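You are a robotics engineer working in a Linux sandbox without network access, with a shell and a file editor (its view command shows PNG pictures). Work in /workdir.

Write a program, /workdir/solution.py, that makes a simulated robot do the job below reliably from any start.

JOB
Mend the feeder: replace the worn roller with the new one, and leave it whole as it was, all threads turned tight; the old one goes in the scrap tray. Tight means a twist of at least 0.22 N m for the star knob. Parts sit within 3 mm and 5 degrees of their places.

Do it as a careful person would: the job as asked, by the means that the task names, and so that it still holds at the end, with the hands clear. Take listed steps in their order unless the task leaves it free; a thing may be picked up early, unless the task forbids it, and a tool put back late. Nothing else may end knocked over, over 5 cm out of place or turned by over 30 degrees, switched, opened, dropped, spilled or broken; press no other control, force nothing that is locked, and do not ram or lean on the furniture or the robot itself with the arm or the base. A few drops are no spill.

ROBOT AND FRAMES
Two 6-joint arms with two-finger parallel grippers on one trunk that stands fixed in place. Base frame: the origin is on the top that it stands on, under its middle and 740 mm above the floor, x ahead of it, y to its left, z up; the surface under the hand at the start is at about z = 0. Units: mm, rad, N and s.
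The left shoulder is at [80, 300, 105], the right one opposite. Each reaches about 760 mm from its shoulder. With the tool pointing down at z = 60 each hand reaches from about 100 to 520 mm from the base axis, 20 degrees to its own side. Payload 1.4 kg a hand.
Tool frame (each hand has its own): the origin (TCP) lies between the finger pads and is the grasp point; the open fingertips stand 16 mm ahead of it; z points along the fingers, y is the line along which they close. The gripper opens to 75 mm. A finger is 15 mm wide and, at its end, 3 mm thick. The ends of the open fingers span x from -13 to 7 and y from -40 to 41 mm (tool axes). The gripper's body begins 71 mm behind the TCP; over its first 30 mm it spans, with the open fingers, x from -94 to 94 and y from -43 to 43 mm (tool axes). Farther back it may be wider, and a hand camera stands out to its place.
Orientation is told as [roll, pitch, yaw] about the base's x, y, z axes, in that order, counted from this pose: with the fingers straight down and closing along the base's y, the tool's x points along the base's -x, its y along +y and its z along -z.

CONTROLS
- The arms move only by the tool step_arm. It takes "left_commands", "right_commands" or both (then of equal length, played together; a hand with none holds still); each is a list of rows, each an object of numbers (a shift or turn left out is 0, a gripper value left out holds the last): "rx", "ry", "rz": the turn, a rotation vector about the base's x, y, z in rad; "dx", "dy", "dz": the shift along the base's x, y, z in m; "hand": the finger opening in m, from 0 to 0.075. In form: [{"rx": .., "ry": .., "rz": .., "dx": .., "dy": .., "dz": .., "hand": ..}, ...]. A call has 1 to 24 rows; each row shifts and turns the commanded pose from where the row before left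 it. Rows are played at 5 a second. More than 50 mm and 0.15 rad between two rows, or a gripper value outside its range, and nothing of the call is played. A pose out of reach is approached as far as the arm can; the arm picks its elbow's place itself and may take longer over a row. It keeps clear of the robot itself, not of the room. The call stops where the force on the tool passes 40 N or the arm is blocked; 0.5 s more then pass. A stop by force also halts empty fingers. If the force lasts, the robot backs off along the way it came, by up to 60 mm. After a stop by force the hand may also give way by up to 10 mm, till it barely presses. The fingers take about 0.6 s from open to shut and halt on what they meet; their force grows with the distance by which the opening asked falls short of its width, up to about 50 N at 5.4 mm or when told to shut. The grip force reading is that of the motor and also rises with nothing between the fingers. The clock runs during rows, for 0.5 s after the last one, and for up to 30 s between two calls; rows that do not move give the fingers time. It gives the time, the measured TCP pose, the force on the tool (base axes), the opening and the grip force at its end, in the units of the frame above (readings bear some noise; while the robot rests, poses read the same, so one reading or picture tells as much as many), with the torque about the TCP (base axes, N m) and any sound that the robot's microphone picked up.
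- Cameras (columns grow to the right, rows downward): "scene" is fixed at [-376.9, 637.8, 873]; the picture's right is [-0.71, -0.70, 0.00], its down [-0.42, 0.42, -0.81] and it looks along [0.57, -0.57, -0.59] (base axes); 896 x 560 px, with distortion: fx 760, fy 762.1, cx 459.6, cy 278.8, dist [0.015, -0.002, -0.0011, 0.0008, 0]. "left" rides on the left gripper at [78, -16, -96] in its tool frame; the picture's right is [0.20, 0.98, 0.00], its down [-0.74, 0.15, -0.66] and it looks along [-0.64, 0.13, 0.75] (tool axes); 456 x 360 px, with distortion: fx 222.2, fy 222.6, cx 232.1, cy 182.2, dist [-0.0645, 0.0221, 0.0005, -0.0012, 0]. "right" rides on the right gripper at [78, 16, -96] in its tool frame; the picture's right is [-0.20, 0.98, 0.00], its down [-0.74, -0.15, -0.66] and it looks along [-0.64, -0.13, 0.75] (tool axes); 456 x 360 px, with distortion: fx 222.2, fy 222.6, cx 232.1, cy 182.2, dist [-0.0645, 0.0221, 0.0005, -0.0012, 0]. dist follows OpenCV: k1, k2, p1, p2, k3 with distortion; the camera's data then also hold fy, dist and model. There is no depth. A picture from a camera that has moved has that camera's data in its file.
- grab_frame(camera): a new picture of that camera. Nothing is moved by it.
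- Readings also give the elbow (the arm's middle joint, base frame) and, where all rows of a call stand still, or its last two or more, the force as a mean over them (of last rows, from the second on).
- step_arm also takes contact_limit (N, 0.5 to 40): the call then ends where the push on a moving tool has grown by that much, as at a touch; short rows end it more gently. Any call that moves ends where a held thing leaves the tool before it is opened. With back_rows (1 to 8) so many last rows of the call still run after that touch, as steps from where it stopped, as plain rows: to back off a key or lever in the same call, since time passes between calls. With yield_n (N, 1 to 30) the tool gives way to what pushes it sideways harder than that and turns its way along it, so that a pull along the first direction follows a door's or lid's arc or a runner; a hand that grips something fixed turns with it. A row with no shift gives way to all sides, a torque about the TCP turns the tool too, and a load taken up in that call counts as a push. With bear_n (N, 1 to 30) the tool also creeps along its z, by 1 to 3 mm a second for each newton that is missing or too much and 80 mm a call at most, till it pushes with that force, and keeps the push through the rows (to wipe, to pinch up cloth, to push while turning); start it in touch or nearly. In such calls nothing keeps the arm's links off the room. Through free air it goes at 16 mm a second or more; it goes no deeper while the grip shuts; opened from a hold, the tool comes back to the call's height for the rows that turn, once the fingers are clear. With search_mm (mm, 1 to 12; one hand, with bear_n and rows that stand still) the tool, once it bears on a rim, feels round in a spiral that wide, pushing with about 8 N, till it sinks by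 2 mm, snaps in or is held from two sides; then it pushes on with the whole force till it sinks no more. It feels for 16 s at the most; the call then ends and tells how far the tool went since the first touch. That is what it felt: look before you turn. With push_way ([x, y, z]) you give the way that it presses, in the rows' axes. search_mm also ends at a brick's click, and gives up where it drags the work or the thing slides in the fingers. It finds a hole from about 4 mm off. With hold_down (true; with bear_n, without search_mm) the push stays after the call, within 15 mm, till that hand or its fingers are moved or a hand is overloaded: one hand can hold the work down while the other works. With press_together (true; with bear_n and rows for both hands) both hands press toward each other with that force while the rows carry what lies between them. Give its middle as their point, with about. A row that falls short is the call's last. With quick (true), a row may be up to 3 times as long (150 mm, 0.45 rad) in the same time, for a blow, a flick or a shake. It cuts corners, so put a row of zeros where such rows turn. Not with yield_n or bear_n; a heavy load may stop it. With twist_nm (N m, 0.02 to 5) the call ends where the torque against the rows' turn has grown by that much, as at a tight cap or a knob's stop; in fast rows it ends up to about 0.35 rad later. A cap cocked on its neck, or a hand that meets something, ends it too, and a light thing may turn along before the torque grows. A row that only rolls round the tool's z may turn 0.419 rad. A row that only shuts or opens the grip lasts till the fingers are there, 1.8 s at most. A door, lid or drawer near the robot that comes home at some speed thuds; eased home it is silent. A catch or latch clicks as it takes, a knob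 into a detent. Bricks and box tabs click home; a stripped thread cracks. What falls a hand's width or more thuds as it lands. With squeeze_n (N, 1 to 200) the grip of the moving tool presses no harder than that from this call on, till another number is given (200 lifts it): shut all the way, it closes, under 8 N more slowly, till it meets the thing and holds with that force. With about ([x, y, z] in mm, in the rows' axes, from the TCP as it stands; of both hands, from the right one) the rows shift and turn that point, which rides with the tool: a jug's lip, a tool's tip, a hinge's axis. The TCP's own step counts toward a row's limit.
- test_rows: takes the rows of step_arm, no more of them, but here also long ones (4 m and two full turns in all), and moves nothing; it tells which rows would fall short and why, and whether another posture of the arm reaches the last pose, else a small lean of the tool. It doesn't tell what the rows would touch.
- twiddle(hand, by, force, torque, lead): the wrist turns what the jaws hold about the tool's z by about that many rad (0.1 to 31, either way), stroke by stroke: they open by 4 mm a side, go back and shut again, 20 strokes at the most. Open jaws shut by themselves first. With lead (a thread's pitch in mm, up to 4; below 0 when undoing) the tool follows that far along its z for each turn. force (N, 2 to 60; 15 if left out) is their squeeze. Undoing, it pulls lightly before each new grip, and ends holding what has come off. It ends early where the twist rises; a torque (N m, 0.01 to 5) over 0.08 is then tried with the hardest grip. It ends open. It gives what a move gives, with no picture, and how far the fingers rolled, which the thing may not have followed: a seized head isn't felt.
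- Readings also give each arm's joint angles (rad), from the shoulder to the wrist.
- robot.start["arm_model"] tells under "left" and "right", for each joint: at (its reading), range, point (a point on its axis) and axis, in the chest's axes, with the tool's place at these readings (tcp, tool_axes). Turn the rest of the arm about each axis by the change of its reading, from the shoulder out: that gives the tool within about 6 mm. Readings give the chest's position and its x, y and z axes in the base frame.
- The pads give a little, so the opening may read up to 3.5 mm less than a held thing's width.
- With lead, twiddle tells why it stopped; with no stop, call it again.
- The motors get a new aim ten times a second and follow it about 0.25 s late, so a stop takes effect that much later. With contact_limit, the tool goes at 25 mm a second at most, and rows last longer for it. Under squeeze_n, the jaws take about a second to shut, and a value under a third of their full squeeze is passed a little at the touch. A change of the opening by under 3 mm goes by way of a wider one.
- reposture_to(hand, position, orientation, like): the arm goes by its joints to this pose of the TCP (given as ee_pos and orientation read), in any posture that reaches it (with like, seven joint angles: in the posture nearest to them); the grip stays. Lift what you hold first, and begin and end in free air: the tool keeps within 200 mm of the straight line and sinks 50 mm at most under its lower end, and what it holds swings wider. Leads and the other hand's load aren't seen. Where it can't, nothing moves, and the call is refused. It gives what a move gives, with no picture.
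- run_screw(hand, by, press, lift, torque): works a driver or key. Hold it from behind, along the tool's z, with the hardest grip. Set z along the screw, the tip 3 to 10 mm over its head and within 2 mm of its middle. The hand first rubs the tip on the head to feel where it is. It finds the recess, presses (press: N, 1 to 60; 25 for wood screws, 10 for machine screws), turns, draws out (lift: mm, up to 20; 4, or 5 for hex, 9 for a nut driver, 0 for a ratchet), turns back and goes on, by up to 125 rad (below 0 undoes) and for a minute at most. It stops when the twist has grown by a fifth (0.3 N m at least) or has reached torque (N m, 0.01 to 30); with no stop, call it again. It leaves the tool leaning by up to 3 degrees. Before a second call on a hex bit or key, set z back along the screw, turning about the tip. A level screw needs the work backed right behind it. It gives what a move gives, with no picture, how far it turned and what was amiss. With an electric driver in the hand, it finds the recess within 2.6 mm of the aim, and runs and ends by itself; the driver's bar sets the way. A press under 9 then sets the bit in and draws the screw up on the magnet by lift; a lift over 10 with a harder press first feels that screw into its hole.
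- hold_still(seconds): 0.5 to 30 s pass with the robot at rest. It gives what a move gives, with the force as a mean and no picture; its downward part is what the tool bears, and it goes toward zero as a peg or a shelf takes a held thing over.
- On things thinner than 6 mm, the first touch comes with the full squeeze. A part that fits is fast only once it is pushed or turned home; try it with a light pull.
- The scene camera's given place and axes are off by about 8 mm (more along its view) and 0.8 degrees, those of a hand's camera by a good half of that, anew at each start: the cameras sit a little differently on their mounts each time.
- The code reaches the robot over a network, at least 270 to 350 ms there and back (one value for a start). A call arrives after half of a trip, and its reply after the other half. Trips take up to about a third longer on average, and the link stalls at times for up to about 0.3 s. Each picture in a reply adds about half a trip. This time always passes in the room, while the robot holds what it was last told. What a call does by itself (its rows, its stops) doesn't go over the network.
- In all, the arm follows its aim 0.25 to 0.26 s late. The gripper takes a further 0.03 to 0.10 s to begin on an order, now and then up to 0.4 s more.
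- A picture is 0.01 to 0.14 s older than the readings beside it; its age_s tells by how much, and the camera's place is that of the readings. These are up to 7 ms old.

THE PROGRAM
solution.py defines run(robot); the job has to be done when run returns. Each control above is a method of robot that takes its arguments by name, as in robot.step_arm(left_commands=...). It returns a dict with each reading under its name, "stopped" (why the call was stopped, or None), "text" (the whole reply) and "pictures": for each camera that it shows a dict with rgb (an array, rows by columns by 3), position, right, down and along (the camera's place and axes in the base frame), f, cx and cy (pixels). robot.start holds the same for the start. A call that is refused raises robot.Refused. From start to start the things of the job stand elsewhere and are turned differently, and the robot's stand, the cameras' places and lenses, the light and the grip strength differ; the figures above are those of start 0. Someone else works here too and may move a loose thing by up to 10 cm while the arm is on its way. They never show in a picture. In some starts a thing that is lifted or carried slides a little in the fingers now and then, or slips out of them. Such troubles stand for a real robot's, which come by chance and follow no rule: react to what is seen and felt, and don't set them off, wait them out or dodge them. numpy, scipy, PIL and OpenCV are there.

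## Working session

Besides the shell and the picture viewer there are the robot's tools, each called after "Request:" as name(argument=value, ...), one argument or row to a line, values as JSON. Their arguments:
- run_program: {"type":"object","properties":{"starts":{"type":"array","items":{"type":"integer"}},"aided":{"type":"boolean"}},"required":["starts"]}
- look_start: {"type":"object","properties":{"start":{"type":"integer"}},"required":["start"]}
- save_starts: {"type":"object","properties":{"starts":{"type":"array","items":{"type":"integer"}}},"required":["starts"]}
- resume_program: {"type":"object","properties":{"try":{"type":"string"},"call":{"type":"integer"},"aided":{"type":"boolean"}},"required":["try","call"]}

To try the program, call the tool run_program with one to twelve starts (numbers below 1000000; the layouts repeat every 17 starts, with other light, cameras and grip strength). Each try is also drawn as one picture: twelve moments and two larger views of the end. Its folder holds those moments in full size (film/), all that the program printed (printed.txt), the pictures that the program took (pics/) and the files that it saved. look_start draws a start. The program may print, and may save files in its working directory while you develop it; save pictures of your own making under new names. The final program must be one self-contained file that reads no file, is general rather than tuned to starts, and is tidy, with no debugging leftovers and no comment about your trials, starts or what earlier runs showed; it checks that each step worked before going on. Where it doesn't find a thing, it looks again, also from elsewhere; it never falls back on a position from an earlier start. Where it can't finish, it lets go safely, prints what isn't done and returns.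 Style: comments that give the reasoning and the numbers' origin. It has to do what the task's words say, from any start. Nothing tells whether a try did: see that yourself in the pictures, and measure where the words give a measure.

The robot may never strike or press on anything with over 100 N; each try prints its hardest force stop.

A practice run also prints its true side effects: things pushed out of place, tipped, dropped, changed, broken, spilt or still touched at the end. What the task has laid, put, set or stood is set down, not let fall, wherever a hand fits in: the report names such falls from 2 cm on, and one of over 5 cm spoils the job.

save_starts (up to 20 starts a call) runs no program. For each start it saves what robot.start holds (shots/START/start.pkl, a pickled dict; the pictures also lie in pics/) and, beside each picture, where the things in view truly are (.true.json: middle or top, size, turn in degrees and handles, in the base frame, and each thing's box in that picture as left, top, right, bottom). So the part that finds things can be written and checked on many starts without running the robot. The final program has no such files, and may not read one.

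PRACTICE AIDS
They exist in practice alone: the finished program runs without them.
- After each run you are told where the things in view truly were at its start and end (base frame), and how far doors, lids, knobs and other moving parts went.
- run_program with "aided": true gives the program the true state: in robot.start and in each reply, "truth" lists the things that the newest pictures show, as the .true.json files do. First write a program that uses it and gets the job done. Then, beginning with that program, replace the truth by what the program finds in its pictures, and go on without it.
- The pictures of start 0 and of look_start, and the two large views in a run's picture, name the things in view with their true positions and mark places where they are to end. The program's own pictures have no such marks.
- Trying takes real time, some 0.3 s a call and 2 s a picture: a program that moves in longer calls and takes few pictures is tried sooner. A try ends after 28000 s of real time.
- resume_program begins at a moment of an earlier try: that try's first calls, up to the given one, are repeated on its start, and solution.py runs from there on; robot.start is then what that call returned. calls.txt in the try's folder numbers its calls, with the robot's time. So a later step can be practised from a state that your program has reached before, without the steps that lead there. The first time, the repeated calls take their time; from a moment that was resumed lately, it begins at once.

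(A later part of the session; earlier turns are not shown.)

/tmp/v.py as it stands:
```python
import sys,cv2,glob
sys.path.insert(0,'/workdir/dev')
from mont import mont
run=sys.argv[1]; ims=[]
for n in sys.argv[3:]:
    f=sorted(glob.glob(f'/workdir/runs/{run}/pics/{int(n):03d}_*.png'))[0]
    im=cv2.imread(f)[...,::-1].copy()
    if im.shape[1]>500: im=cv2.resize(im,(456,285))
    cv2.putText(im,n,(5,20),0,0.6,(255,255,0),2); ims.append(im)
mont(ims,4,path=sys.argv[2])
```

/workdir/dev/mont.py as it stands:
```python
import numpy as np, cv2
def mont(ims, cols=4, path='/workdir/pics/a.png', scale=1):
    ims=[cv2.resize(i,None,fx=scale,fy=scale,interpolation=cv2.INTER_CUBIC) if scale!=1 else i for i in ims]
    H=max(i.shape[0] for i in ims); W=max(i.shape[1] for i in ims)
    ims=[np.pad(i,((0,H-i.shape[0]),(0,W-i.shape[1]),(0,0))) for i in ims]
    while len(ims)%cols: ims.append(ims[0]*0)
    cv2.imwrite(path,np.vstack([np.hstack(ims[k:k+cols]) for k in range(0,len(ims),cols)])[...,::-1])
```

```bash
cd /workdir; cat dev/parts/60_bench.py
```

```text
# ---------------------------------------------------------------- what stands where

class Part(Item):
    """A thing of the job. Its state is "seated" (on its shaft or studs), "loose" (at rest at T), "held" or
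    "lost". stops are the heights of its underside at which it can stay on its shaft or studs; at the
    last one it meets them."""

    def __init__(self, name, kind, seat=None, stops=(0.0,)):
        super().__init__(name, kind.solids, seat)
        self.kind, self.seat, self.stops, self.entry = kind, seat, stops, stops[-1]
        self.state = "lost" if seat is None else "seated"
        self.fallen = False      # from a slip till a hand has set it down again

    def middle(self):
        return apply(self.T, self.kind.middle)

    def standing(self):
        return tilt_of(self.T) < 0.3

    def home(self):
        return self.state == "seated" and abs(self.T[2, 3] - self.seat[2, 3]) < 2.5

    def deep_on_shaft(self):
        return (self.kind in (ROLLER, WORN) and self.T[2, 3] < self.entry - 10
                and np.linalg.norm((self.T - self.seat)[:2, 3]) < 6)

    def perches(self):
        """The poses in which it may have dropped back onto its shaft or studs."""
        turns = np.array([0, 1, -1]) * KNOB.period / 3 if self.kind is KNOB else [0.0]
        return [upright(np.r_[self.seat[:2, 3], z], yaw_of(self.seat) + turn) for z in self.stops for turn in turns]


class Bench:
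    """The known things, and maps of the bench top: where it has been seen bare, and how high things are."""

    CELL, CORNER = 3.0, np.array([-150.0, -810.0])
    GRID = np.dstack([*np.meshgrid(np.arange(300) * CELL - 150, np.arange(540) * CELL - 810), np.zeros((540, 300))])

    def __init__(self, feet):
        self.pillars = np.array(feet + [np.zeros(3)])      # the arms' feet and the post between them, 45 mm in radius
        self.from_robot = np.linalg.norm(self.GRID[:, :, None] - self.pillars, axis=3).min(2)
        self.frame, self.bar, self.rollers, self.collars, self.knobs, self.parts = None, None, [], [], [], []
        self.bare, self.once_bare = np.zeros((2,) + self.GRID.shape[:2], bool)
        self.leaflet = np.zeros(self.bare.shape, np.float32)      # its height over each cell
        self.met = []      # tool poses on the way to which the hand met something

    def set_feeder(self, T):
        """Takes the feeder to stand at T, whole."""
        self.frame = Item("feeder", FRAME, T)
        self.rollers = [Part("roller", ROLLER, T @ seat, ROLLER_STOPS) for seat in ROLLER_SEATS]
        self.collars = [Part("collar", COLLAR, T @ seat, (COLLAR_SEAT, SHAFT_TOP)) for seat in COLLAR_SEATS]
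        self.bar = Part("bar", BAR, T @ BAR_SEATS[0], (BAR_SEAT, SHAFT_TOP, STUD_TOP))
        self.knobs = [Part(f"{side} knob", KNOB, T @ seat, (THREAD_TOP, STUD_TOP))
                      for side, seat in zip(("right", "left"), KNOB_SEATS)]
        self.parts = self.rollers + self.collars + [self.bar] + self.knobs

    def things(self, but=None):
        present = [part for part in self.parts if part.state in ("seated", "loose") and part is not but]
        return present + ([self.frame] if self.frame else [])

    def landmarks(self):
        """What the cameras take their bearings from: the feeder's parts whose outline is exact."""
        return [self.frame] + [p for p in self.parts if p.home() and p.kind in (ROLLER, BAR)]

    def pegs(self, part):
        """The poses of a roller or collar that has dropped onto a shaft or stud near by: cocked on its tip,
        or as far down as it goes on one that is not its own."""
        for y, top in [(y, SHAFT_TOP) for y in SHAFTS] + [(y, STUD_TOP) for y in STUDS]:
            T = self.frame.T @ upright([0, y, BAR_SEAT])
            if part.kind not in (KNOB, BAR) and np.linalg.norm((T - part.T)[:2, 3]) < 50:
                yield from [T] * int(np.linalg.norm((T - part.seat)[:2, 3]) > 10)
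                for way in np.arange(8) * np.pi / 4:
                    yield T @ pose(rot(rot(way * UP) @ [0.45, 0, 0]), (top - 5 - BAR_SEAT) * UP)

    def at(self, chart, points):
        index = np.rint((points[..., :2] - self.CORNER) / self.CELL).astype(int)
        return chart[np.clip(index[..., 1], 0, chart.shape[0] - 1), np.clip(index[..., 0], 0, chart.shape[1] - 1)]

    def note(self, view, close):
        """Marks the bench as bare where a picture shows it so. A close picture also takes the mark
        back where it shows something, 12 mm wide or more, that no known thing accounts for."""
        pixels = view.project(self.GRID)
        shown = view.inside(pixels) & ((self.GRID - view.T[:3, 3]) @ view.T[:3, 2] > 50)
        plain = np.zeros(shown.shape, np.float32)
        plain[shown] = suits(sample(view.colour, pixels[shown]), "bench")
        coarse, shape = cells(view, 6)
        covered = widen((cast(view, self.things() + view.robot, coarse)[1] >= 0).reshape(shape), 1)
        shown[shown] = sample(covered.astype(np.float32), (pixels[shown] + 0.5) / 6 - 0.5) < 0.3
        self.bare |= shown & (cv2.medianBlur(plain, 5) > 0.4)
        self.once_bare |= self.bare
        if close:
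            strange = shown & (plain < 0.03) & (np.linalg.norm(self.GRID - view.T[:3, 3], axis=2) < 300)
            self.bare &= cv2.morphologyEx(strange.astype(np.uint8), cv2.MORPH_OPEN, np.ones((4, 4))) == 0

    def behind(self):
        """The far side of the feeder, where the leaflet stands."""
        return apply(inv(self.frame.T), self.GRID)[..., 0] > 50

    def place_leaflet(self):
        """Fits the leaflet's footprint, with a bare rim before and beside it, into what was never seen bare."""
        def covered(points, T, rim):
            x, y, _ = np.moveaxis(apply(inv(T), points), -1, 0)
            return (-rim < x) & (x < LEAFLET_DEPTH) & (np.abs(y) < LEAFLET_WIDTH / 2 + rim)

        near = np.linalg.norm(self.GRID - self.frame.T[:3, 3], axis=2) < 520
        hidden = np.where(self.once_bare, -1, self.behind() & near & (self.tops() == 0)).astype(np.float32)
        hidden, around, found = np.pad(hidden, 90), self.GRID[:181, :181] - self.GRID[90, 90], []
        for yaw in yaw_of(self.frame.T) + np.radians(np.arange(-40, 41, 2)):
            T = upright((0, 0, 0), yaw)
            shape = (2.0 * covered(around, T, 0) - covered(around, T, 20)).astype(np.float32)
            _, score, _, (column, row) = cv2.minMaxLoc(cv2.matchTemplate(hidden, shape, cv2.TM_CCORR))
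            found.append((score, shifted(T, self.GRID[row, column])))
        T = max(found, key=lambda fit: fit[0])[1]
        self.leaflet = (covered(self.GRID, T, 0) * LEAFLET_SLOPE * apply(inv(T), self.GRID)[..., 0]).astype(np.float32)

    def tops(self, but=None):
        """For each cell, the height of the known things."""
        top = np.zeros(self.bare.shape, np.float32)
        shapes = [apply(item.T, solid.points) for item in self.things(but) for solid in item.solids]
        for points in sorted(shapes, key=lambda points: points[:, 2].max()):
            outline_cells = cv2.convexHull(np.rint((points[:, :2] - self.CORNER) / self.CELL).astype(np.int32))
            cv2.fillConvexPoly(top, outline_cells, float(points[:, 2].max()))
        return top

    def bears(self, tops, kind, T):
        """Whether a thing could rest at T: on what is under it, and with its core sunk into nothing."""
        points, middle = apply(T, kind.skin), apply(T, kind.middle)
        under = self.at(tops, middle + 0.6 * (points - middle))
        return abs(under.max() - points[:, 2].min()) < 3.5

    def heights(self, but=None, margin=3.0):
        """For each cell, the height to stay above."""
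        top = self.tops(but)
        if self.frame:
            # Whatever hides the bench on the far side is taken to rise as steeply as a leaflet on its stand.
            unknown = self.behind() & ~self.once_bare & (top == 0)
            inward = self.CELL * cv2.distanceTransform(unknown.astype(np.uint8), cv2.DIST_L2, 3)
            top = np.max([top, self.leaflet, LEAFLET_SLOPE * (inward - 15)], axis=0)
        size = 2 * int(round(margin / self.CELL)) + 1
        top = cv2.dilate(top, cv2.getStructuringElement(cv2.MORPH_ELLIPSE, (size, size)))
        return np.where(self.from_robot < 55, 1000, top)

    def clearance(self, heights, points):
        return (points[:, 2] - self.at(heights, points)).min()

    def nearest_pillar(self, points):
        return min(self.pillars, key=lambda pillar: np.linalg.norm((points - pillar)[:, :2], axis=1).min())

    def elbow_room(self, part):
        """For each cell, how far it is to the nearest place that is not free for the part."""
        free = self.bare & (self.heights(part, 0) == 0)
        return self.CELL * cv2.distanceTransform(free.astype(np.uint8), cv2.DIST_L2, 5)

    def fits(self, room, kind, places, yaw, gap=28.0):
        """Whether a part may stand at the places, with a gap around it for the open fingers."""
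        half = (kind.size[0] - kind.size[1]) / 2
        spine = np.linspace(-half, half, 13)[:, None] * [np.cos(yaw), np.sin(yaw), 0]
        return self.at(room, places[..., None, :] + spine).min(-1) >= kind.size[1] / 2 + gap

    def mishaps(self, tool):
        """How often the hand has met something on its way to about this pose."""
        return sum(np.linalg.norm((tool - met)[:2, 3]) < 25 and abs(wrap(yaw_of(tool) - yaw_of(met))) < 0.5
                   for met in self.met)

    def spots(self, part, arms):
        """Free places (place, yaw) for a part within easy reach of the arms, the nearest first."""
        room, places = self.elbow_room(part), self.GRID[::5, ::5][~self.behind()[::5, ::5]]
        far, near = np.max([arm.distance(places) for arm in arms], axis=0), self.at(self.from_robot, places)
        keep = (near > 170) & (far < 430)
        for met in self.met:
            keep &= np.linalg.norm((places - met[:3, 3])[:, :2], axis=1) > 45
        cost = (np.linalg.norm((places - part.middle())[:, :2], axis=1)
                + 1.5 * (np.maximum(far - 330, 0) + np.maximum(240 - near, 0)))
        places, cost = places[keep], cost[keep]
        found = []
        for turn in np.radians([0, 30, -30, 60, -60, 90]) if part.kind is BAR else [0.0]:
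            yaw = yaw_of(part.T) + turn
            fitting = np.flatnonzero(self.fits(room, part.kind, places, yaw))
            found += [(cost[k] + 100 * abs(turn), places[k], yaw) for k in fitting]
        chosen = []
        for _, place, yaw in sorted(found, key=lambda entry: entry[0]):
            if all(np.linalg.norm(place - other) > 40 or yaw != turned_to for other, turned_to in chosen):
                chosen.append((place, yaw))
                if len(chosen) == 12:
                    break
        return chosen

    def ways_out(self, part):
        """Places to which a part on the bench can slide in a straight line, those with the most room first."""
        heights, points = self.heights(part, 0), apply(part.T, part.kind.skin)
        room = self.CELL * cv2.distanceTransform((self.once_bare & (heights == 0)).astype(np.uint8), cv2.DIST_L2, 5)
        worth = np.minimum(self.from_robot, 240) + np.minimum(room, 80)
        ways = [rot(angle * UP) @ [length, 0, 0] for angle in np.arange(0, 6.28, np.pi / 8) for length in (50, 100)]
        places = [part.T[:3, 3] + way for way in ways
                  if not any(self.at(heights, points + share * way).any() for share in (0.2, 0.4, 0.6, 0.8, 1.0, 1.1))]
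        return sorted((place for place in places if self.at(worth, place) > self.at(worth, part.T[:3, 3]) + 20),
                      key=lambda place: -self.at(worth, place))

    @staticmethod
    def stations(arm, goal, farthest):
        """Tool poses, a row apart, that lead around the arm's foot to the goal, on an arc no wider than farthest."""
        ends, tilts = [], []
        for share, T in enumerate((arm.true(), goal)):
            heading = arm.heading(T[:3, 3])
            ends.append([heading, arm.distance(T[:3, 3]), T[2, 3], wrap(yaw_of(T) - heading), share])
            tilts.append(rot(-yaw_of(T) * UP) @ T[:3, :3])
        legs, tilt = np.repeat(ends, 2, axis=0), rotvec(tilts[1] @ tilts[0].T)
        turning = np.abs(legs[2] - legs[1])[[0, 3]].sum() > 0.5
        legs[1:3, 1] = np.clip(legs[1:3, 1], TURNING_ROOM * turning, farthest)
        stations = [legs[0]]
        for a, b in zip(legs, legs[1:]):
            change = b - a
            way = np.hypot(change[0] * max(a[1], b[1]), change[1])
            turn = abs(change[0] + change[3]) + change[4] * np.linalg.norm(tilt)
            stations += list(np.linspace(a, b, int(np.ceil(max(way / 28, turn / 0.135, change[4]))) + 1)[1:])
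        return [pose(rot((heading + roll) * UP) @ rot(share * tilt) @ tilts[0], arm.around(heading, distance, z))
                for heading, distance, z, roll, share in stations]

    def cleared(self, arm, T, body, heights):
        """The tool's pose, raised till its body clears everything by 12 mm; None if that is out of reach."""
        pivot = arm.in_hand[:3, 3] if arm.held else None
        for _ in range(8):
            lean = arm.least_lean(arm.as_read(T), pivot=pivot)[0]
            if lean == np.inf:
                return None
            points = apply(arm.leaned(T, lean, pivot), body)
            lack = 12 - self.clearance(heights, points)
            if lack < 2:
                break
            # What is too high to get over is the robot itself, and that is passed at more of a distance.
            away = unit((T[:3, 3] - self.nearest_pillar(points)) * [1, 1, 0])
            T = shifted(T, lack * UP if lack < 400 else 12 * away)
        return T if lack < 400 else None

    def arc(self, arm, goal, body, heights):
        """Clear tool poses that end above the goal, or None. Only the leaflet asks for over 190 mm; rather
        than climb it, the hand is drawn in for the way round."""
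        paths = []
        for farthest in (np.inf, 330, 290, 250, TURNING_ROOM):
            path = [self.cleared(arm, T, body, heights) for T in self.stations(arm, goal, farthest)]
            if all(T is not None for T in path):
                paths.append(np.array(path))
                if paths[-1][:, 2, 3].max() <= max(path[0][2, 3], path[-1][2, 3], 190):
                    break
        return min(paths, key=lambda path: path[:, 2, 3].max(), default=None)

    def route(self, arm, goal, width):
        """Steps that lead straight up and to a place above the goal, or None. A loose roller may stand anywhere,
        unseen. A load may slide down the fingers: it gets 8 mm more where the arm reaches that high."""
        heights, hand = np.maximum(self.heights(margin=12), ROLLER.size[2]), arm.skin(max(arm.width(), width or 0))
        loads = [apply(arm.in_hand, arm.held.kind.skin) + slide * UP for slide in (8, 0)] if arm.held else [hand[:0]]
        for load in loads:
            path = self.arc(arm, goal, np.vstack([hand, load]), heights)
            if path is not None:
                # The tool trails its command, so it waits a row at the top before it goes sideways.
                path[:, 2, 3] = [path[max(k - 1, 0):k + 2, 2, 3].max() for k in range(len(path))]
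                return arm.line(arm.read(), arm.as_read(path[0]), 20) + [(arm.as_read(T), width) for T in path]
        return None
```

```bash
cd /workdir; cat dev/parts/50_arm.py
```

```text
# ---------------------------------------------------------------- one arm

class Trouble(Exception):
    """A step that did not work."""


TURNING_ROOM = 200      # nearer to its foot than this, a hand that turns may swing its camera against the arm


def as_row(shift, turn, width=None):
    row = dict(zip(("dx", "dy", "dz", "rx", "ry", "rz"), map(float, np.r_[shift / 1000, turn])))
    return row if width is None else dict(row, hand=float(np.clip(width, 0, 75)) / 1000)


class Arm:
    """Moves one arm in true coordinates. Its readings are off by degrees, mostly through offsets in
    the wrist's joints; a Kalman filter learns these from pictures of the feeder."""

    # Spread of the filter's unknowns: joints 1 and 4 to 6 (rad), shift (mm) and tilt (rad) of the
    # arm's foot, shift and turn of the tool, sag of joints 2 to 4, and a rest that holds only nearby.
    SPREAD = np.array([0.015, 0.035, 0.03, 0.055] + [16, 16, 1.5] + [0.012] * 2 + [0.8] * 3 + [0.004] * 3
                      + [0.005] * 3 + [0.8] * 3 + [0.004] * 3)

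    # How far each joint's friction lets it trail the command (rad), measured on small moves.
    PLAY = np.array([2.5, 8.5, 7.5, 3.3, 3, 3.3]) / 1000

    def __init__(self, link, side):
        self.link, self.side = link, side
        start = link.reading
        self.chain = Chain(start["arm_model"][side], np.array(start["chest position"]))
        self.foot = self.chain.points[0] * [1, 1, 0]
        self.mount = inv(self.read()) @ View(start["pictures"][side]).given
        self.start_rates = self.chain.rates(self.chain.rest)[:3, 3:]
        self.errors, self.doubt = np.zeros(len(self.SPREAD)), np.diag(self.SPREAD ** 2)
        self.last_fix = self.read()
        # Where the tool should read, each joint's lead on that, and where the rows so far have put the command.
        self.aim, self.slack, self.command = self.read(), np.zeros(6), self.read()
        self.spare = 0.012      # the way (rad) that the command leaves to each joint
        self.fell_short = self.too_near = False      # the last call ended early; it did so to spare the robot itself
        self.held, self.closed_to = None, None
        # The held part's pose in the tool frame: now, at first, and since it last slid.
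        self.in_hand = self.taken_as = self.settled_as = None
        self.calibrated = False

    def get(self, name):
        return self.link.reading[f"{self.side}_{name}"]

    def read(self):
        return pose(Rotation.from_euler("xyz", self.get("orientation")).as_matrix() @ TOOL_DOWN, self.get("ee_pos"))

    def joints(self):
        return np.array(self.get("joint angles"))[self.chain.used]

    def width(self):
        return self.get("width")

    # -- from readings to the truth and back

    def nearness(self, T):
        shift, turn = gap(self.last_fix, T)
        return np.exp(-(np.linalg.norm(shift) + 100 * np.linalg.norm(turn)) / 80)

    def error_rates(self, q, nearness):
        """How each unknown shifts and turns the tool (a twist about the TCP) at joint angles q."""
        T, points, axes = self.chain.forward(q)
        J, tcp, none = self.chain.jacobian(T, points, axes), T[:3, 3], np.zeros((3, 3))
        wrist = J[:, 3:] - np.vstack([self.start_rates, none])     # the TCP reads right in the start pose
        tilt = np.vstack([np.cross(np.eye(3)[:2], tcp - points[0]).T, np.eye(3)[:, :2]])
        masses = [(points[1] + points[2]) / 2, (points[2] + points[3]) / 2, (points[5] + tcp) / 2]
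        sag = [J[:, k] * sum(np.cross(m - points[k], -UP) @ axes[k] for m in masses[k - 1:]) / 400 for k in (1, 2, 3)]
        return np.column_stack([J[:, 0], wrist, np.eye(6)[:, :3], tilt, np.vstack([T[:3, :3], none]),
                                np.vstack([none, T[:3, :3]]), *sag, np.eye(6) * nearness])

    def true(self):
        return self.as_true(self.read(), self.joints())

    def as_read(self, T):
        """What the arm will read when the tool is truly at T."""
        guess, q = T, None
        for _ in range(2):
            q = self.chain.solve(guess, q)
            twist = self.error_rates(self.joints() if q is None else q, self.nearness(guess)) @ self.errors
            guess = pose(rot(-twist[3:]) @ T[:3, :3], T[:3, 3] - twist[:3])
        return guess

    def as_true(self, T, q):
        return twist_pose(self.error_rates(q, self.nearness(T)) @ self.errors, T[:3, 3]) @ T

    def settle_doubt(self):
        """Lets the nearby rest fade by the way gone since the last fix; returns the rates here."""
        keep = np.r_[np.ones(len(self.errors) - 6), np.full(6, self.nearness(self.read()))]
        self.errors = self.errors * keep
        self.doubt = self.doubt * np.outer(keep, keep) + np.diag((1 - keep ** 2) * self.SPREAD ** 2)
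        self.doubt[-6:, -6:] += np.diag([0.3] * 3 + [0.001] * 3) ** 2
        self.last_fix = self.read()
        return self.error_rates(self.joints(), 1.0)

    def learn(self, rates, twist, info):
        """Takes in that a picture, with this information, moved the tool by this twist from true()."""
        before = rates @ self.doubt @ rates.T
        self.errors = self.errors + self.doubt @ rates.T @ np.linalg.solve(before, twist)
        gain = self.doubt @ rates.T @ np.linalg.solve(np.eye(6) + info @ before, info)
        self.doubt = self.doubt - gain @ rates @ self.doubt
        self.doubt = (self.doubt + self.doubt.T) / 2

    def doubt_feeder(self, T, turn):
        """Allows for a feeder that is turned from T by about this much: to the arm, that is a turn of
        its first joint and a shift of its foot."""
        way = np.zeros(len(self.errors))
        way[0], way[4:6] = self.chain.axes[0, 2], np.cross(UP, self.foot - T[:3, 3])[:2]
        self.doubt = self.doubt + turn ** 2 * np.outer(way, way)

    def shed_error(self):
        """Drops the errors of the first joint and the foot's place, which are truly the feeder's, and
        gives the motion that this makes of all that the arm has measured."""
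        error = twist_pose(np.r_[self.errors[4:6], 0, self.chain.axes[0] * self.errors[0]], self.foot)
        self.errors[[0, 4, 5]] = 0
        return inv(error)

    # -- reach

    def heading(self, place):
        return np.arctan2(place[1] - self.foot[1], place[0] - self.foot[0])

    def distance(self, place):
        return np.linalg.norm((np.asarray(place) - self.foot)[..., :2], axis=-1)

    def around(self, heading, distance, z):
        return self.foot + [distance * np.cos(heading), distance * np.sin(heading), z]

    def room(self, q):
        """The least way (rad) that any joint has left. The controller keeps the readings within their
        ranges; the true angles meet their stops 0.04 beyond, which comes first where a joint reads low."""
        room = self.chain.room(q)
        if 0 < room < 0.2:
            true = q + np.linalg.solve(self.chain.rates(q), self.error_rates(q, 0.0) @ self.errors)
            room = min(room, self.chain.room(true) + 0.025)
        return room

    def reaches(self, T, room=0.04, spare=0.0):
        """Whether a true pose is in reach (with a spare lean), with room left for later corrections."""
        return self.room(self.chain.solve(self.leaned(self.as_read(T), spare))) > room

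    def let_near(self, T):
        """Whether the controller lets the hand come to a true pose. It keeps the hand some 40 mm off the
        robot itself, so it is asked wherever the hand comes within 140 mm of a foot's or the post's axis."""
        points = apply(T, self.skin(75))[:, None, :2]
        if np.linalg.norm(points - self.foot[:2] * [[1, 1], [1, -1], [0, 0]], axis=2).min() > 140:
            return True
        T, heading = self.as_read(T), self.heading(T[:3, 3])
        halfway = (heading + self.heading(self.command[:3, 3])) / 2
        way = [self.command, tool_pose(self.around(halfway, 220, 175), halfway),
               pose(T[:3, :3], self.around(heading, max(self.distance(T[:3, 3]), TURNING_ROOM), T[2, 3] + 60)), T]
        rows = [as_row(*gap(a, b)) for a, b in zip(way, way[1:])]
        falling_short = self.link.call("test_rows", **{f"{self.side}_commands": rows})["text"].partition("(")[0]
        return str(len(rows)) not in falling_short

    def leaned(self, T, angle, pivot=None):
        """The pose with the fingers leaned away from the arm's foot, which gains reach and height.
        It turns about the pivot (tool frame), or about the TCP."""
        axis = np.cross(unit((T[:3, 3] - self.foot) * [1, 1, 0]), UP)
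        return twist_pose(np.r_[0, 0, 0, axis * angle], T[:3, 3] if pivot is None else apply(T, pivot)) @ T

    def least_lean(self, T, room=0.02, pivot=None, most=0.7):
        """The least outward lean at which a pose (as read) leaves each joint this much room, with
        the joint angles there; (inf, None) where no lean up to the most helps."""
        low, high = 0.0, np.inf
        for angle in [a for a in (0.0, 0.05, 0.15, 0.3, 0.5) if a < most] + [most]:
            q = self.chain.solve(self.leaned(T, angle, pivot))
            if self.room(q) >= room:
                high = angle
                break
            low = angle
        if high > most:
            return np.inf, None
        while high - low > 0.008:
            middle = (low + high) / 2
            trial = self.chain.solve(self.leaned(T, middle, pivot), q)
            low, high, q = (low, middle, trial) if self.room(trial) >= room else (middle, high, q)
        return high, q

    # -- moving

    def play(self, rows, **options):
        """Plays rows of (shift in mm, turn, opening in mm or None)."""
        commands = [as_row(*row) for row in rows]
        for shift, turn, _ in rows:
            self.command = pose(rot(turn) @ self.command[:3, :3], self.command[:3, 3] + shift)
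        for first in range(0, len(commands), 24):
            reply = self.link.call("step_arm", **{f"{self.side}_commands": commands[first:first + 24]}, **options)
            self.fell_short, self.too_near = "out of reach" in reply["text"], "would meet" in reply["text"]
            self.spare += 0.015 * (self.fell_short and not self.too_near)
            if reply["stopped"] or self.fell_short:
                self.aim, self.slack, self.command = self.read(), np.zeros(6), self.read()
                return False
        return True

    def drive(self, steps, **options):
        """Goes on from the last command through steps of (pose as read, opening), a row each where
        the row limits allow. Each joint is led by its play in the way that it moves."""
        pivot = self.in_hand[:3, 3] if self.held else None
        longest = 3.0 if options.get("quick") else 1.0
        aim, slack, rows = self.aim, self.slack, []
        command = twist_pose(self.chain.rates(self.joints()) @ slack, aim[:3, 3]) @ aim
        # Sag and friction keep the true command up to 10 mm off that; it is the one that must stay in reach.
        lead, lead_turn = gap(command, self.command)

        def commanded(T):
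            return pose(rot(lead_turn) @ T[:3, :3], T[:3, 3] + lead)

        before = self.chain.solve(commanded(aim), self.joints())
        for aim, width in steps:
            lean, q = self.least_lean(commanded(aim), self.spare, pivot)
            if q is None:
                raise Trouble(f"the {self.side} arm cannot reach {np.round(aim[:3, 3])}")
            aim = self.leaned(aim, lean, pivot)
            moved = q - (q if before is None else before)
            slack, before = np.where(np.abs(moved) > 0.0015, np.sign(moved) * self.PLAY, slack), q
            goal = twist_pose(self.chain.rates(q) @ slack, aim[:3, 3]) @ aim
            shift, turn = gap(command, goal)
            count = int(np.ceil(max(np.linalg.norm(shift) / 48, np.linalg.norm(turn) / 0.146, 1e-6) / longest))
            rows += [(shift / count, turn / count, width)] * count
            command = goal
        self.aim, self.slack = aim, slack
        return self.play(rows, **options)

    def anchor(self):
        """In free air the tool is where it has been told to be: this takes up sag and load."""
        self.aim = self.read()

    def line(self, start, goal, pace):
        """Steps along a straight line between two poses (as read), at most pace mm each."""
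        shift, turn = gap(start, goal)
        count = int(np.ceil(max(np.linalg.norm(shift) / pace, np.linalg.norm(turn) / 0.12, 1e-6)))
        return [(pose(rot(turn * k / count) @ start[:3, :3], start[:3, 3] + shift * k / count), None)
                for k in range(1, count + 1)]

    def move(self, T, pace=20.0, **options):
        """Straight to a true pose, from free air."""
        self.anchor()
        return self.press(T, pace, **options)

    def press(self, T, pace=5.0, **options):
        """The same from the last command, so that the way that a contact holds back is not added again."""
        return self.drive(self.line(self.aim, self.as_read(T), pace), **options)

    def grip(self, width, **options):
        return self.play([(np.zeros(3), np.zeros(3), width)], **options)

    def hold(self, part, in_hand, width):
        self.held, self.closed_to, part.state = part, width, "held"
        self.in_hand = self.taken_as = self.settled_as = in_hand

    def items(self, T=None):
        """The gripper and what it holds, as they stand now or with the tool at T."""
        T = self.true() if T is None else T
        held = [Item("held", self.held.solids, T @ self.in_hand)] if self.held else []
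        return gripper_items(T, self.width()) + held

    def skin(self, width):
        """Points all over the gripper (tool frame), with its camera: a 20 mm cube, just behind the lens, on a stalk."""
        camera = apply(self.mount, [0, 0, -10])
        return np.vstack([BODY_SKIN, camera + BALL * 0.45, np.linspace([16, 0, -98], camera + 8 * UP, 8)]
                         + [FINGER_SKIN[side] + [0, side * width / 2, 0] for side in (-1, 1)])

    def links(self):
        """The arm from its foot to its wrist, and its camera, for what it hides or could be taken for."""
        _, joints, axes = self.chain.forward(self.joints())
        bend = unit(np.cross(axes[2], joints[3] - joints[2]))
        crank = joints[2] + 60 * bend * np.sign(bend[2])      # the forearm leaves the elbow sideways
        ends = np.vstack([self.foot, joints[1:3], crank, joints[3:]])
        limbs = [Solid(np.vstack([a + BALL, b + BALL]), "black") for a, b in zip(ends, ends[1:])]
        limbs.append(Solid((self.true() @ self.mount)[:3, 3] + BALL / 2, "black"))
        return [Item("robot", limbs, np.eye(4)), Item("robot", FOOT_PLATE, pose(None, self.foot))]


class Link:
    """The robot, with its newest reading and the bench's colour in each camera."""

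    def __init__(self, robot):
        self.robot, self.reading, self.bench = robot, robot.start, {}

    def call(self, control, **arguments):
        try:
            reply = getattr(self.robot, control)(**arguments)
        except self.robot.Refused as refusal:
            raise Trouble(f"{control} was refused: {refusal}") from None
        if "left_ee_pos" in reply:
            self.reading = reply
        return reply

    def view(self, camera, picture=None):
        """The bench keeps its hue in a camera. So a picture that gives it another one, because it is
        filled by the worn roller or the collars, goes by the earlier pictures."""
        view = View(picture or self.call("grab_frame", camera=camera)["pictures"][camera])
        raw, so_far = log_colour(view.rgb), self.bench.setdefault(camera, [])
        bench = bench_colour(view, raw)
        so_far += [] if bench is None else [bench]
        usual = np.median(so_far or [(4.8, 0.18, -0.23)], axis=0)
        if bench is None or np.abs(bench - usual)[1:].max() > 0.05:
            bench = usual
        view.colour = (raw - bench).astype(np.float32)
        return view
```

```bash
cd /workdir; cat dev/mock.py | cut -c1-260
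```

```text
# usage: mock.py layout seed [troubles: m(ove) s(lide) d(rop)] [pitch deg]
import os
os.environ['OMP_NUM_THREADS']=os.environ['OPENBLAS_NUM_THREADS']='1'
exec(open('/workdir/dev/lib.py').read())
cv2.setNumThreads(1)
COL=dict(bench=0,green=-.35,blue=-.5,red=-.4,black=-1.4,alu=.2,steel=-.3,white=.3,worn=-.5,brass=-.3)
def rgb_of(m):
    a,b=np.array(MATERIALS[m][2:4])+[0.2,-0.26]; g=4.95+COL[m]-(a+b)/3
    return np.exp([g+a,g,g+b])-8
def mockfingers(T,w,mir):
    it=[Item('hand',[block([-85,-60,-95],[10,60,-66],'black')],T)]
    for s in (-1,1): it.append(Item('hand',MF[(s,mir)],T@pose(None,[0,s*w/2,0])))
    return it
MF={}
for mir in (0,1):
  for s in (-1,1):
    L=FINGER_LINES[-s if mir else s]*[1,-1 if mir else 1,1]
    MF[(s,mir)]=[Solid([L[1],L[2],L[3],L[4],[6,0,-12.5],[-32,s*1.2,-12.5]],'black'),Solid([L[0],L[1],[6,0,-12.5],[-32,s*1.2,-12.5],L[5],[6,s*2,-60],[-59,s*20,-50]],'black')]
class Obj(Item):
    def __init__(s,name,kind,T): super().__init__(name,kind.solids,T); s.kind=kind; s.turns=None; s.on=None
class MArm: pass
class Mock:
    class Refused(Exception): pass
    def __init__(s,lay,seed,tr='',pitch=None):
        s.rng=rng=np.random.default_rng(seed*100+lay); s.st=st=pickle.load(open(f'/workdir/shots/{lay}/start.pkl','rb')); s.t=0; s.calls=0; s.pics=0; s.tr=tr; s.said=set(); s.mock_time=0
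        f,n,t=LAY[lay]; s.F=F=upright([*f,0]); s.frame=Item('frame',FRAME,F)
        s.objs=[Obj('worn' if i==1 else 'roller',WORN if i==1 else ROLLER,F@q) for i,q in enumerate(ROLLER_SEATS)]+[Obj('collar%d'%i,COLLAR,F@q) for i,q in enumerate(COLLAR_SEATS)]+[Obj('bar',BAR,F@BAR_SEATS[0])]+[Obj('knob%d'%i,KNOB,F@q@upright([0,0,0],rng.un
        for o in s.objs:
            o.on=o.T[:2,3].copy()
            if o.kind is KNOB: o.turns=-0.04
        s.objs+=[Obj('new',ROLLER,upright([*n,0])),Obj('tray',TRAY,upright([*t,0],rng.uniform(0,6)))]
        d=rng.uniform(72,170); d=-96.5; lt=[t for t in (thing(json.load(open(f'/workdir/shots/{lay}/pics/000_{c}.true.json'))['things'],'leaflet') for c in('scene','left','right')) if t][0]
        s.leaf=Item('leaflet',[Solid([[x,y,z] for y in(-210,210) for x,z in((d,0),(d+135,265),(d+190,0))],'white')],upright([*lt['centre'][:2],0],np.radians(lt['yaw']+90)))
        s.feet=Item('feet',[rod(45,0,90,'black',(60,y),sides=12) for y in(-300,300)]+[rod(45,0,45,'steel',(0,0),sides=12)],np.eye(4))
        s.arms={}
        class L: reading=st
        for h in('left','right'):
            a=MArm(); m=Arm(L,h); a.m=m; a.h=h
            e=rng.normal(size=len(m.SPREAD))*np.array([.003,.03,.03,.05,2,2,1,.01,.01]+[.6]*3+[.003]*3+[.004]*3+[0]*6)
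            if pitch is not None: e[1]=np.radians(pitch)
            m.errors=e; a.cmd=m.read(); a.q=m.joints(); a.qf=a.q.copy(); a.read=m.read(); a.true=m.as_true(a.read,a.q); a.w=a.wc=75.; a.held=None; a.force=np.zeros(3); a.mz=0
            a.mount=twist_pose(np.r_[rng.normal(size=3)*2.5,rng.normal(size=3)*.003],m.mount[:3,3])@m.mount; s.arms[h]=a
        g=View(st['pictures']['scene']).given; s.scene=twist_pose(np.r_[rng.normal(size=3)*5,rng.normal(size=3)*.008],g[:3,3])@g
        s.rays={c:unit(View(p).rays(cells(View(p),1)[0])).astype(np.float32) for c,p in st['pictures'].items()}
        s.start=s.reading(); s.start['arm_model']=st['arm_model']; s.start['chest position']=st['chest position']; s.start['pictures']={c:s.picture(c) for c in s.rays}
        s.move_left=2*tr.count('m'); s.drop_at=int(os.environ.get('DROP',rng.integers(1,11))) if 'd' in tr else -1; s.lifts=0
    def say(s,*a):
        k=' '.join(map(str,a[:3]))
        if k not in s.said: s.said.add(k); print('   MOCK t=%.0f'%s.t,*a)
    def picture(s,c):
        t0=time.time(); p=dict(s.st['pictures'][c]); items=[s.frame,s.leaf,s.feet]+s.objs
        if c=='scene': T=s.scene
        else:
            a=s.arms[c]; T=a.true@a.mount; g=a.read@a.m.mount; p.update(position=g[:3,3],right=g[:3,0],down=g[:3,1],along=g[:3,2])
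        for a in s.arms.values(): items=items+mockfingers(a.true,a.w,a.h=='right')
        v=View(p); v.T=T; H,W=v.height,v.width; rays=(s.rays[c]@T[:3,:3].T.astype(np.float32)).reshape(H,W,3); o=T[:3,3]
        depth=np.where(rays[...,2]<-.05,-o[2]/np.minimum(rays[...,2],-.05),1e5); im=np.where((depth<2500)[...,None],rgb_of('bench'),rgb_of('steel')).astype(np.float32)
        for it in items:
            lo=apply(inv(it.T),o); M=inv(T)@it.T
            for so in it.solids:
                L=apply(M,so.points)
                if L[:,2].max()<5: continue
                if L[:,2].min()<5: x0,y0,x1,y1=0,0,W,H
                else:
                    px=L[:,:2]/L[:,2:]*v.K[0,0]+v.K[:2,2]; m=3+0.09*np.abs(px-v.K[:2,2]).max()*(c!='scene')+(c=='scene')*3; x0,y0=np.clip(px.min(0)-m,0,[W,H]).astype(int); x1,y1=np.clip(px.max(0)+m+1,0,[W,H]).astype(int)
                if x1<=x0 or y1<=y0: continue
                d=so.hit(lo,rays[y0:y1,x0:x1].reshape(-1,3)@it.T[:3,:3]).reshape(y1-y0,x1-x0); m=d<depth[y0:y1,x0:x1]
                depth[y0:y1,x0:x1][m]=d[m]; im[y0:y1,x0:x1][m]=rgb_of(so.material)
        im=cv2.GaussianBlur(im,(0,0),0.7); im+=s.rng.standard_normal(im.shape,dtype=np.float32)*1.5; p['rgb']=np.clip(im,0,255).astype(np.uint8); s.pics+=1; s.mock_time+=time.time()-t0
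        return p
    def grab_frame(s,camera): s.t+=0.55; s.calls+=1; return dict(stopped=None,text='',pictures={camera:s.picture(camera)})
    def reading(s,stopped=None,text=''):
        r=dict(t=round(s.t,1),stopped=stopped,text=text)
        for h,a in s.arms.items():
            q=np.zeros(7); q[a.m.chain.used]=a.q
            r.update({h+'_ee_pos':a.read[:3,3].round(1),h+'_orientation':Rotation.from_matrix(a.read[:3,:3]@TOOL_DOWN).as_euler('xyz').round(3),h+'_width':round(a.w,1),h+'_finger_force':min(50,9*max(a.w-a.wc,0)),h+'_joint angles':q.round(3),h+'_contact_force':
        return r
    def support(s,o,T):
        "lowest allowed underside height for o at T, and its axis if guided"
        if tilt_of(T)<0.2 and o.kind is not TRAY:
            pins=STUDS if o.kind is KNOB else (0,) if o.kind is BAR else SHAFTS
            for y in pins:
                c=apply(s.F,[0,y,0])[:2]; e=np.linalg.norm(T[:2,3]-c)+(115*abs(wrap(yaw_of(T)-yaw_of(s.F)-np.pi/2,np.pi)) if o.kind is BAR else 0)
                if e<12 or o.on is not None and np.allclose(o.on,c):
                    top=108 if o.kind in(KNOB,BAR) else 95.5
                    if (o.on is not None or e<1.5 and tilt_of(T)<.05):
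                        z=105 if o.kind is KNOB else 83 if o.kind is BAR else max([22]+[p.T[2,3]+p.kind.size[2]-.4*(p.kind is not COLLAR) for p in s.objs if p is not o and p.kind in(ROLLER,WORN,COLLAR) and p.on is not None and np.allclose(p.on,c) and p.T[2,3]<
                        return z,c,top
                    return top,None,top
        tr=s.objs[-1]; z=4 if np.abs(apply(inv(tr.T),T[:3,3])[:2]).max()<65 else 0
        l=apply(inv(s.F),apply(T,o.kind.middle))
        if abs(l[0])<50 and abs(l[1])<145: z=16.3
        return z+T[2,3]-apply(T,o.kind.skin)[:,2].min(),None,0
    def selfhit(s,a,T,q):
        P=apply(T,a.m.skin(a.w)); J=a.m.chain.forward(q)[1]
        def seg(u,v): d=v-u; t=np.clip((P-u)@d/(d@d),0,1); return np.linalg.norm(P-u-t[:,None]*d,axis=1).min()
        return seg(J[1],J[2])<48 or min(seg(np.array([60,y,0.]),np.array([60,y,105.])) for y in(-300,300))<66 or seg(np.zeros(3),105*UP)<62
    def test_rows(s,left_commands=None,right_commands=None):
        a=s.arms['left' if left_commands else 'right']; T=a.cmd; s.t+=.35; s.calls+=1; s.tests=getattr(s,'tests',0)+1; rows=left_commands or right_commands
        for r in rows: T=pose(rot([r[x] for x in('rx','ry','rz')])@T[:3,:3],T[:3,3]+[1000*r[x] for x in('dx','dy','dz')])
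        q=a.m.chain.solve(T)
        return dict(stopped=None,text='left hand would fall short: row %d (row)'%len(rows) if a.m.chain.room(q)<0 or s.selfhit(a,T,q) else 'every row is in reach')
    def settle(s,a):
        m=a.m; q=m.chain.solve(a.cmd,a.q); s.why=''
        if m.chain.room(q)<0: return False
        if a.cmd is not a.read and s.selfhit(a,a.cmd,q): s.why=" would meet the robot's body"; return False
        a.qf=np.clip(a.qf,q-m.PLAY*1.1,q+m.PLAY*1.1); free=m.chain.forward(a.qf)[0]; T=m.as_true(free,a.qf); T0=T.copy(); o=a.held; a.mz=0
        if o is not None:
            P=T@a.rel
            if o.turns is not None:
                d=wrap(yaw_of(P)-yaw_of(o.T)); nt=o.turns+d/2/np.pi; back=0
                if nt<0 and d<=2e-3: a.mz=-nt*360*0.022
                o.turns=nt; a.on_turn=d; o.T=upright([*o.on,97+1.25*max(nt,0)+0.4*(nt>1)],yaw_of(P)); T=shifted(T,o.T[:3,3]-P[:3,3])
                if nt>6.03: o.turns=None; o.free_yaw=0
                if a.mz>0.9: s.say('overtight',o.name,a.mz)
            else:
                z,c,top=s.support(o,P)
                if P[2,3]<z: T=shifted(T,(z-P[2,3])*UP)
                zz=max(z,P[2,3])
                if c is not None and zz<top: o.on=c; T=shifted(T,np.r_[c-P[:2,3],0]*max(0,1-0.5/max(np.linalg.norm(c-P[:2,3]),1e-6)))
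                else: o.on=None
                d=wrap(yaw_of(T@a.rel)-yaw_of(o.T)); o.T=T@a.rel
                if o.kind is KNOB and o.on is not None and zz<=105.05 and d<0:
                    o.free_yaw=getattr(o,'free_yaw',0)+d
                    if o.free_yaw<-.4: o.turns=6.0; o.free_yaw=0
        low=apply(T,np.vstack([MF[(k,a.h=='right')][0].points+[0,k*a.w/2,0] for k in(-1,1)]))[:,2].min()
        if low<0: T=shifted(T,-low*UP); s.say('tips','on','bench',round(low,1))
        if o is not None and o.turns is None: o.T=T@a.rel
        a.true=T; a.force=(T-T0)[:3,3]*.8; a.read=shifted(free,(T-T0)[:3,3]); a.q=m.chain.solve(a.read,a.qf)
        if a.q is None: a.q=a.qf
        return True
    def collide(s,a):
        pts=[('hand',apply(a.true,a.m.skin(a.w)))]
        if a.held is not None and a.held.on is None: pts.append((a.held.name,apply(a.held.T,a.held.kind.skin)))
        if pts[0][1][:,2].min()<-3: s.say('COLLISION','hand','bench',pts[0][1][:,2].min().round(1))
        for nm,P in pts:
            lo,hi=P.min(0),P.max(0)
            for it in [s.frame,s.leaf,s.feet]+s.objs:
                if it is a.held: continue
                L=None
                for so in it.solids:
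                    c=apply(it.T,so.middle)
                    if np.linalg.norm(np.maximum(np.maximum(lo-c,c-hi),0))>so.radius: continue
                    if L is None: L=apply(inv(it.T),P)
                    n=L[np.linalg.norm(L-so.middle,axis=1)<so.radius]
                    if len(n) and (pen:=-(n@so.planes[:,:3].T+so.planes[:,3]).max(1).min())>2.2: s.say('COLLISION',nm,it.name,round(pen,1),a.true[:3,3])
    def fingers(s,a):
        if a.held is not None and a.wc>a.w+1:
            o=a.held; a.held=None; s.release(o)
        if a.held is None:
            if a.wc<a.w:
                for o in s.objs:
                    L=apply(inv(a.true)@o.T,o.kind.skin); c=apply(inv(a.true)@o.T,o.kind.middle)
                    if o.kind is BAR and abs(x:=apply(inv(o.T)@a.true,GRIP_POINT)[0])<130: c=apply(inv(a.true)@o.T,[x,0,7])
                    if abs(c[0])<14 and abs(c[1])<12 and -12<c[2]<28 and np.ptp(L[:,1])>a.wc:
                        w=np.ptp(L[:,1]); 
                        if o.kind is KNOB and tilt_of(o.T)<.2:
                            d=wrap(yaw_of(a.true)-yaw_of(o.T),np.pi/3)
                            if abs(d)<.2:
                                o.T=o.T@upright([0,0,0],d); w=32.6
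                                if o.turns is not None: o.turns+=d/2/np.pi
                        if o.kind is BAR: o.T=o.T@upright([0,0,0],wrap(yaw_of(a.true)-yaw_of(o.T),np.pi)); w=32
                        if np.hypot(c[0],c[1])>3.5 and tilt_of(o.T)<.2 and tilt_of(a.true@pose(TOOL_DOWN))<.1: s.say('grip off',o.name,c)
                        a.held=o; a.rel=shifted(inv(a.true)@o.T,[0,-c[1],0]); a.w=w-.4; a.z0=a.true[2,3]; a.counted=False; return
            a.w=max(a.wc,0)
    def release(s,o,drop=False):
        if o.turns is not None: return
        T=o.T; t=tilt_of(T)
        if o.on is None:
            rests=o.kind.rests+([r@twist_pose(np.r_[0,0,0,np.pi,0,0],o.kind.middle) for r in o.kind.rests[:1]] if o.kind is not KNOB else [])
            r=min(rests,key=lambda r:abs(tilt_of(r)-t)); c=apply(T,o.kind.middle); low=apply(T,o.kind.skin)[:,2].min()
            yaw=yaw_of(T) if tilt_of(r)<.1 else np.arctan2(T[1,2],T[0,2])+np.pi/2
            if drop:
                r=o.kind.rests[s.rng.integers(len(o.kind.rests))]; yaw+=s.rng.normal()*(.2 if o.kind is BAR else 2)
                for k in range(999):
                    c2=c+np.r_[s.rng.normal(size=2)*(30+k),0]; P=apply(upright(c2*[1,1,0],yaw)@r,o.kind.skin); l=apply(inv(s.F),P)
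                    free=all(np.linalg.norm((P-p.T[:3,3])[:,:2],axis=1).min()>p.kind.size[0]*.7+5 for p in s.objs if p is not o and p.on is None) and np.linalg.norm(P[:,None,:2]-[[60,300],[60,-300],[0,0]],axis=2).min()>70
                    if not((l[:,0]>-55)&(abs(l[:,1])<150)).any() and l[:,0].max()<40 and free: break
                    if o.kind is not BAR and abs(l[:,0].mean())<42 and abs(l[:,1].mean())<125 and all(np.linalg.norm(l[:,:2].mean(0)-[0,y])>rr+o.kind.size[0]*.6 for y,rr in((-115,11),(115,11),(-60,25),(0,25),(60,25))): break
                c=c2
            elif low>8: s.say('FALL',o.name,low)
            if o.kind is not KNOB and tilt_of(r)>3: r=o.kind.rests[0]
            T=upright(c*[1,1,0],yaw)@r
        else: T=upright(T[:3,3],yaw_of(T))
        o.T=shifted(T,(s.support(o,T)[0]-T[2,3])*UP)
    def trouble(s,a):
        o=a.held
        if o is not None and o.turns is None and (o.on is None or o.kind is not KNOB) and a.true[2,3]>a.z0+12:
            if not a.counted: a.counted=True; s.lifts+=1
            if s.lifts==s.drop_at and s.rng.random()<(.15 if o.on is None else .06): a.held=None; a.w=a.wc; s.drop_at=-1; s.release(o,True); print('   MOCK drop',o.name,o.T[:3,3],np.degrees(tilt_of(o.T))); return True
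            if 's' in s.tr and o.on is None and s.rng.random()<.012:
                tw=np.r_[s.rng.normal()*2,0,abs(s.rng.normal())*2,0,s.rng.normal()*.06,0]; a.rel=twist_pose(tw,GRIP_POINT)@a.rel; print('   MOCK slide',o.name,tw)
        if os.environ.get('BAR') and s.objs[6].on is None and s.objs[6] is not a.held and a.true[2,3]>100 and not hasattr(s,'bar_set'): x,y,w=map(float,os.environ['BAR'].split(',')); s.objs[6].T=upright([x,y,0],np.radians(w)); s.bar_set=1
        if s.move_left and s.t>60:
            for o in s.objs:
                if o.on is None and all(b.held is not o for b in s.arms.values()) and 90<np.linalg.norm((a.true-o.T)[:2,3])<130 and s.rng.random()<.02 and not(o.name in('tray','worn') and s.objs[1].on is None and s.objs[1] is not a.held):
                    for k in range(99):
                        d=np.r_[s.rng.uniform(-70,70,2),0]; P=apply(o.T,o.kind.skin)+d; l=apply(inv(s.F),P)
                        if not((l[:,0]>-70)&(abs(l[:,1])<165)).any() and l[:,0].max()<40 and all(np.linalg.norm((P[:,None]-apply(p.T,p.kind.skin)[::7])[...,:2],axis=2).min()>25 for p in s.objs if p is not o and p.on is None) and np.linalg.norm(P[:,None,:2]-[[6
    def step_arm(s,left_commands=None,right_commands=None,quick=False,contact_limit=None,twist_nm=None,squeeze_n=None):
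        t0=time.time(); s.calls+=1; s.t+=.85; a=s.arms['left' if left_commands else 'right']; rows=left_commands or right_commands; k=3 if quick else 1; stop=None; text=''
        assert 1<=len(rows)<=24
        f0=np.linalg.norm(a.force); m0=a.mz
        for r in rows:
            d=np.array([r.get(x,0) for x in('dx','dy','dz')])*1000; w=np.array([r.get(x,0) for x in('rx','ry','rz')])
            assert np.linalg.norm(d)<=50*k and np.linalg.norm(w)<=.15*k and 0<=r.get('hand',0)<=.075
            s.t+=max(.2,np.linalg.norm(d)/25 if contact_limit else 0)+(.4 if len(rows)==1 and 'hand' in r else 0)
            if 'hand' in r: a.wc=r['hand']*1000; s.fingers(a)
            a.cmd=pose(rot(w)@a.cmd[:3,:3],a.cmd[:3,3]+d)
            if not s.settle(a): text='out of reach'+s.why; s.say('OUT','of','reach'+s.why,a.cmd[:3,3])
            s.collide(a)
            if s.trouble(a): stop='thing left'
            f=np.linalg.norm(a.force)
            if f>40 or contact_limit and f-f0>contact_limit: stop='force'; print('   MOCK force stop',a.force,a.true[:3,3])
            if twist_nm and a.mz-m0>twist_nm: stop='twist'; a.cmd=pose(rot((a.mz/0.022/57.3)*UP)@a.read[:3,:3],a.read[:3,3]); s.settle(a); break
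            if stop or text: a.cmd=a.read; s.settle(a); break
        s.mock_time+=time.time()-t0
        return s.reading(stop,text)
    def verdict(s):
        o={p.name:p for p in s.objs}; bad=[]
        for n,seat in (('new',ROLLER_SEATS[1]),('collar1',COLLAR_SEATS[1]),('bar',BAR_SEATS[0]),('knob0',KNOB_SEATS[0]),('knob1',KNOB_SEATS[1])):
            if np.linalg.norm((o[n].T-s.F@seat)[:3,3])>2: bad.append(n)
        if o['bar'].T[:3,0]@(s.F@BAR_SEATS[0])[:3,0]<0: bad.append('bar turned')
        if np.abs(apply(inv(o['tray'].T),o['worn'].T[:3,3])[:2]).max()>45: bad.append('worn')
        tq=[round(float(-(o[k].turns or 0)*360*.022),2) for k in('knob0','knob1')]
        return ('FAIL',bad) if bad or min(tq)<.22 else 'OK',tq
if __name__=='__main__':
    A=sys.argv; m=Mock(int(A[1]),int(A[2]),A[3] if len(A)>3 else '',float(A[4]) if len(A)>4 else None); t=time.time()
    if os.environ.get('V'): exec(open('/workdir/dev/spy.py').read())
    _p=print
    def print(*a):
        if not(a and a[0]=='done:') or os.environ.get('V'): _p('%.0f'%m.t,*a,flush=True)
    run(m); _p('RESULT',A[1:],m.verdict(),'tests',getattr(m,'tests',0),'sim %.0f calls %d pics %d cpu %.0f (mock %.0f)'%(m.t,m.calls,m.pics,time.time()-t-m.mock_time,m.mock_time))
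```

```bash
cd /workdir; python3 /tmp/v.py 047_start219 pics/a.png 141 149 153 165 173 175 185 194 304 306 312 317 323 355 357 371
```

```text
(no output)
```

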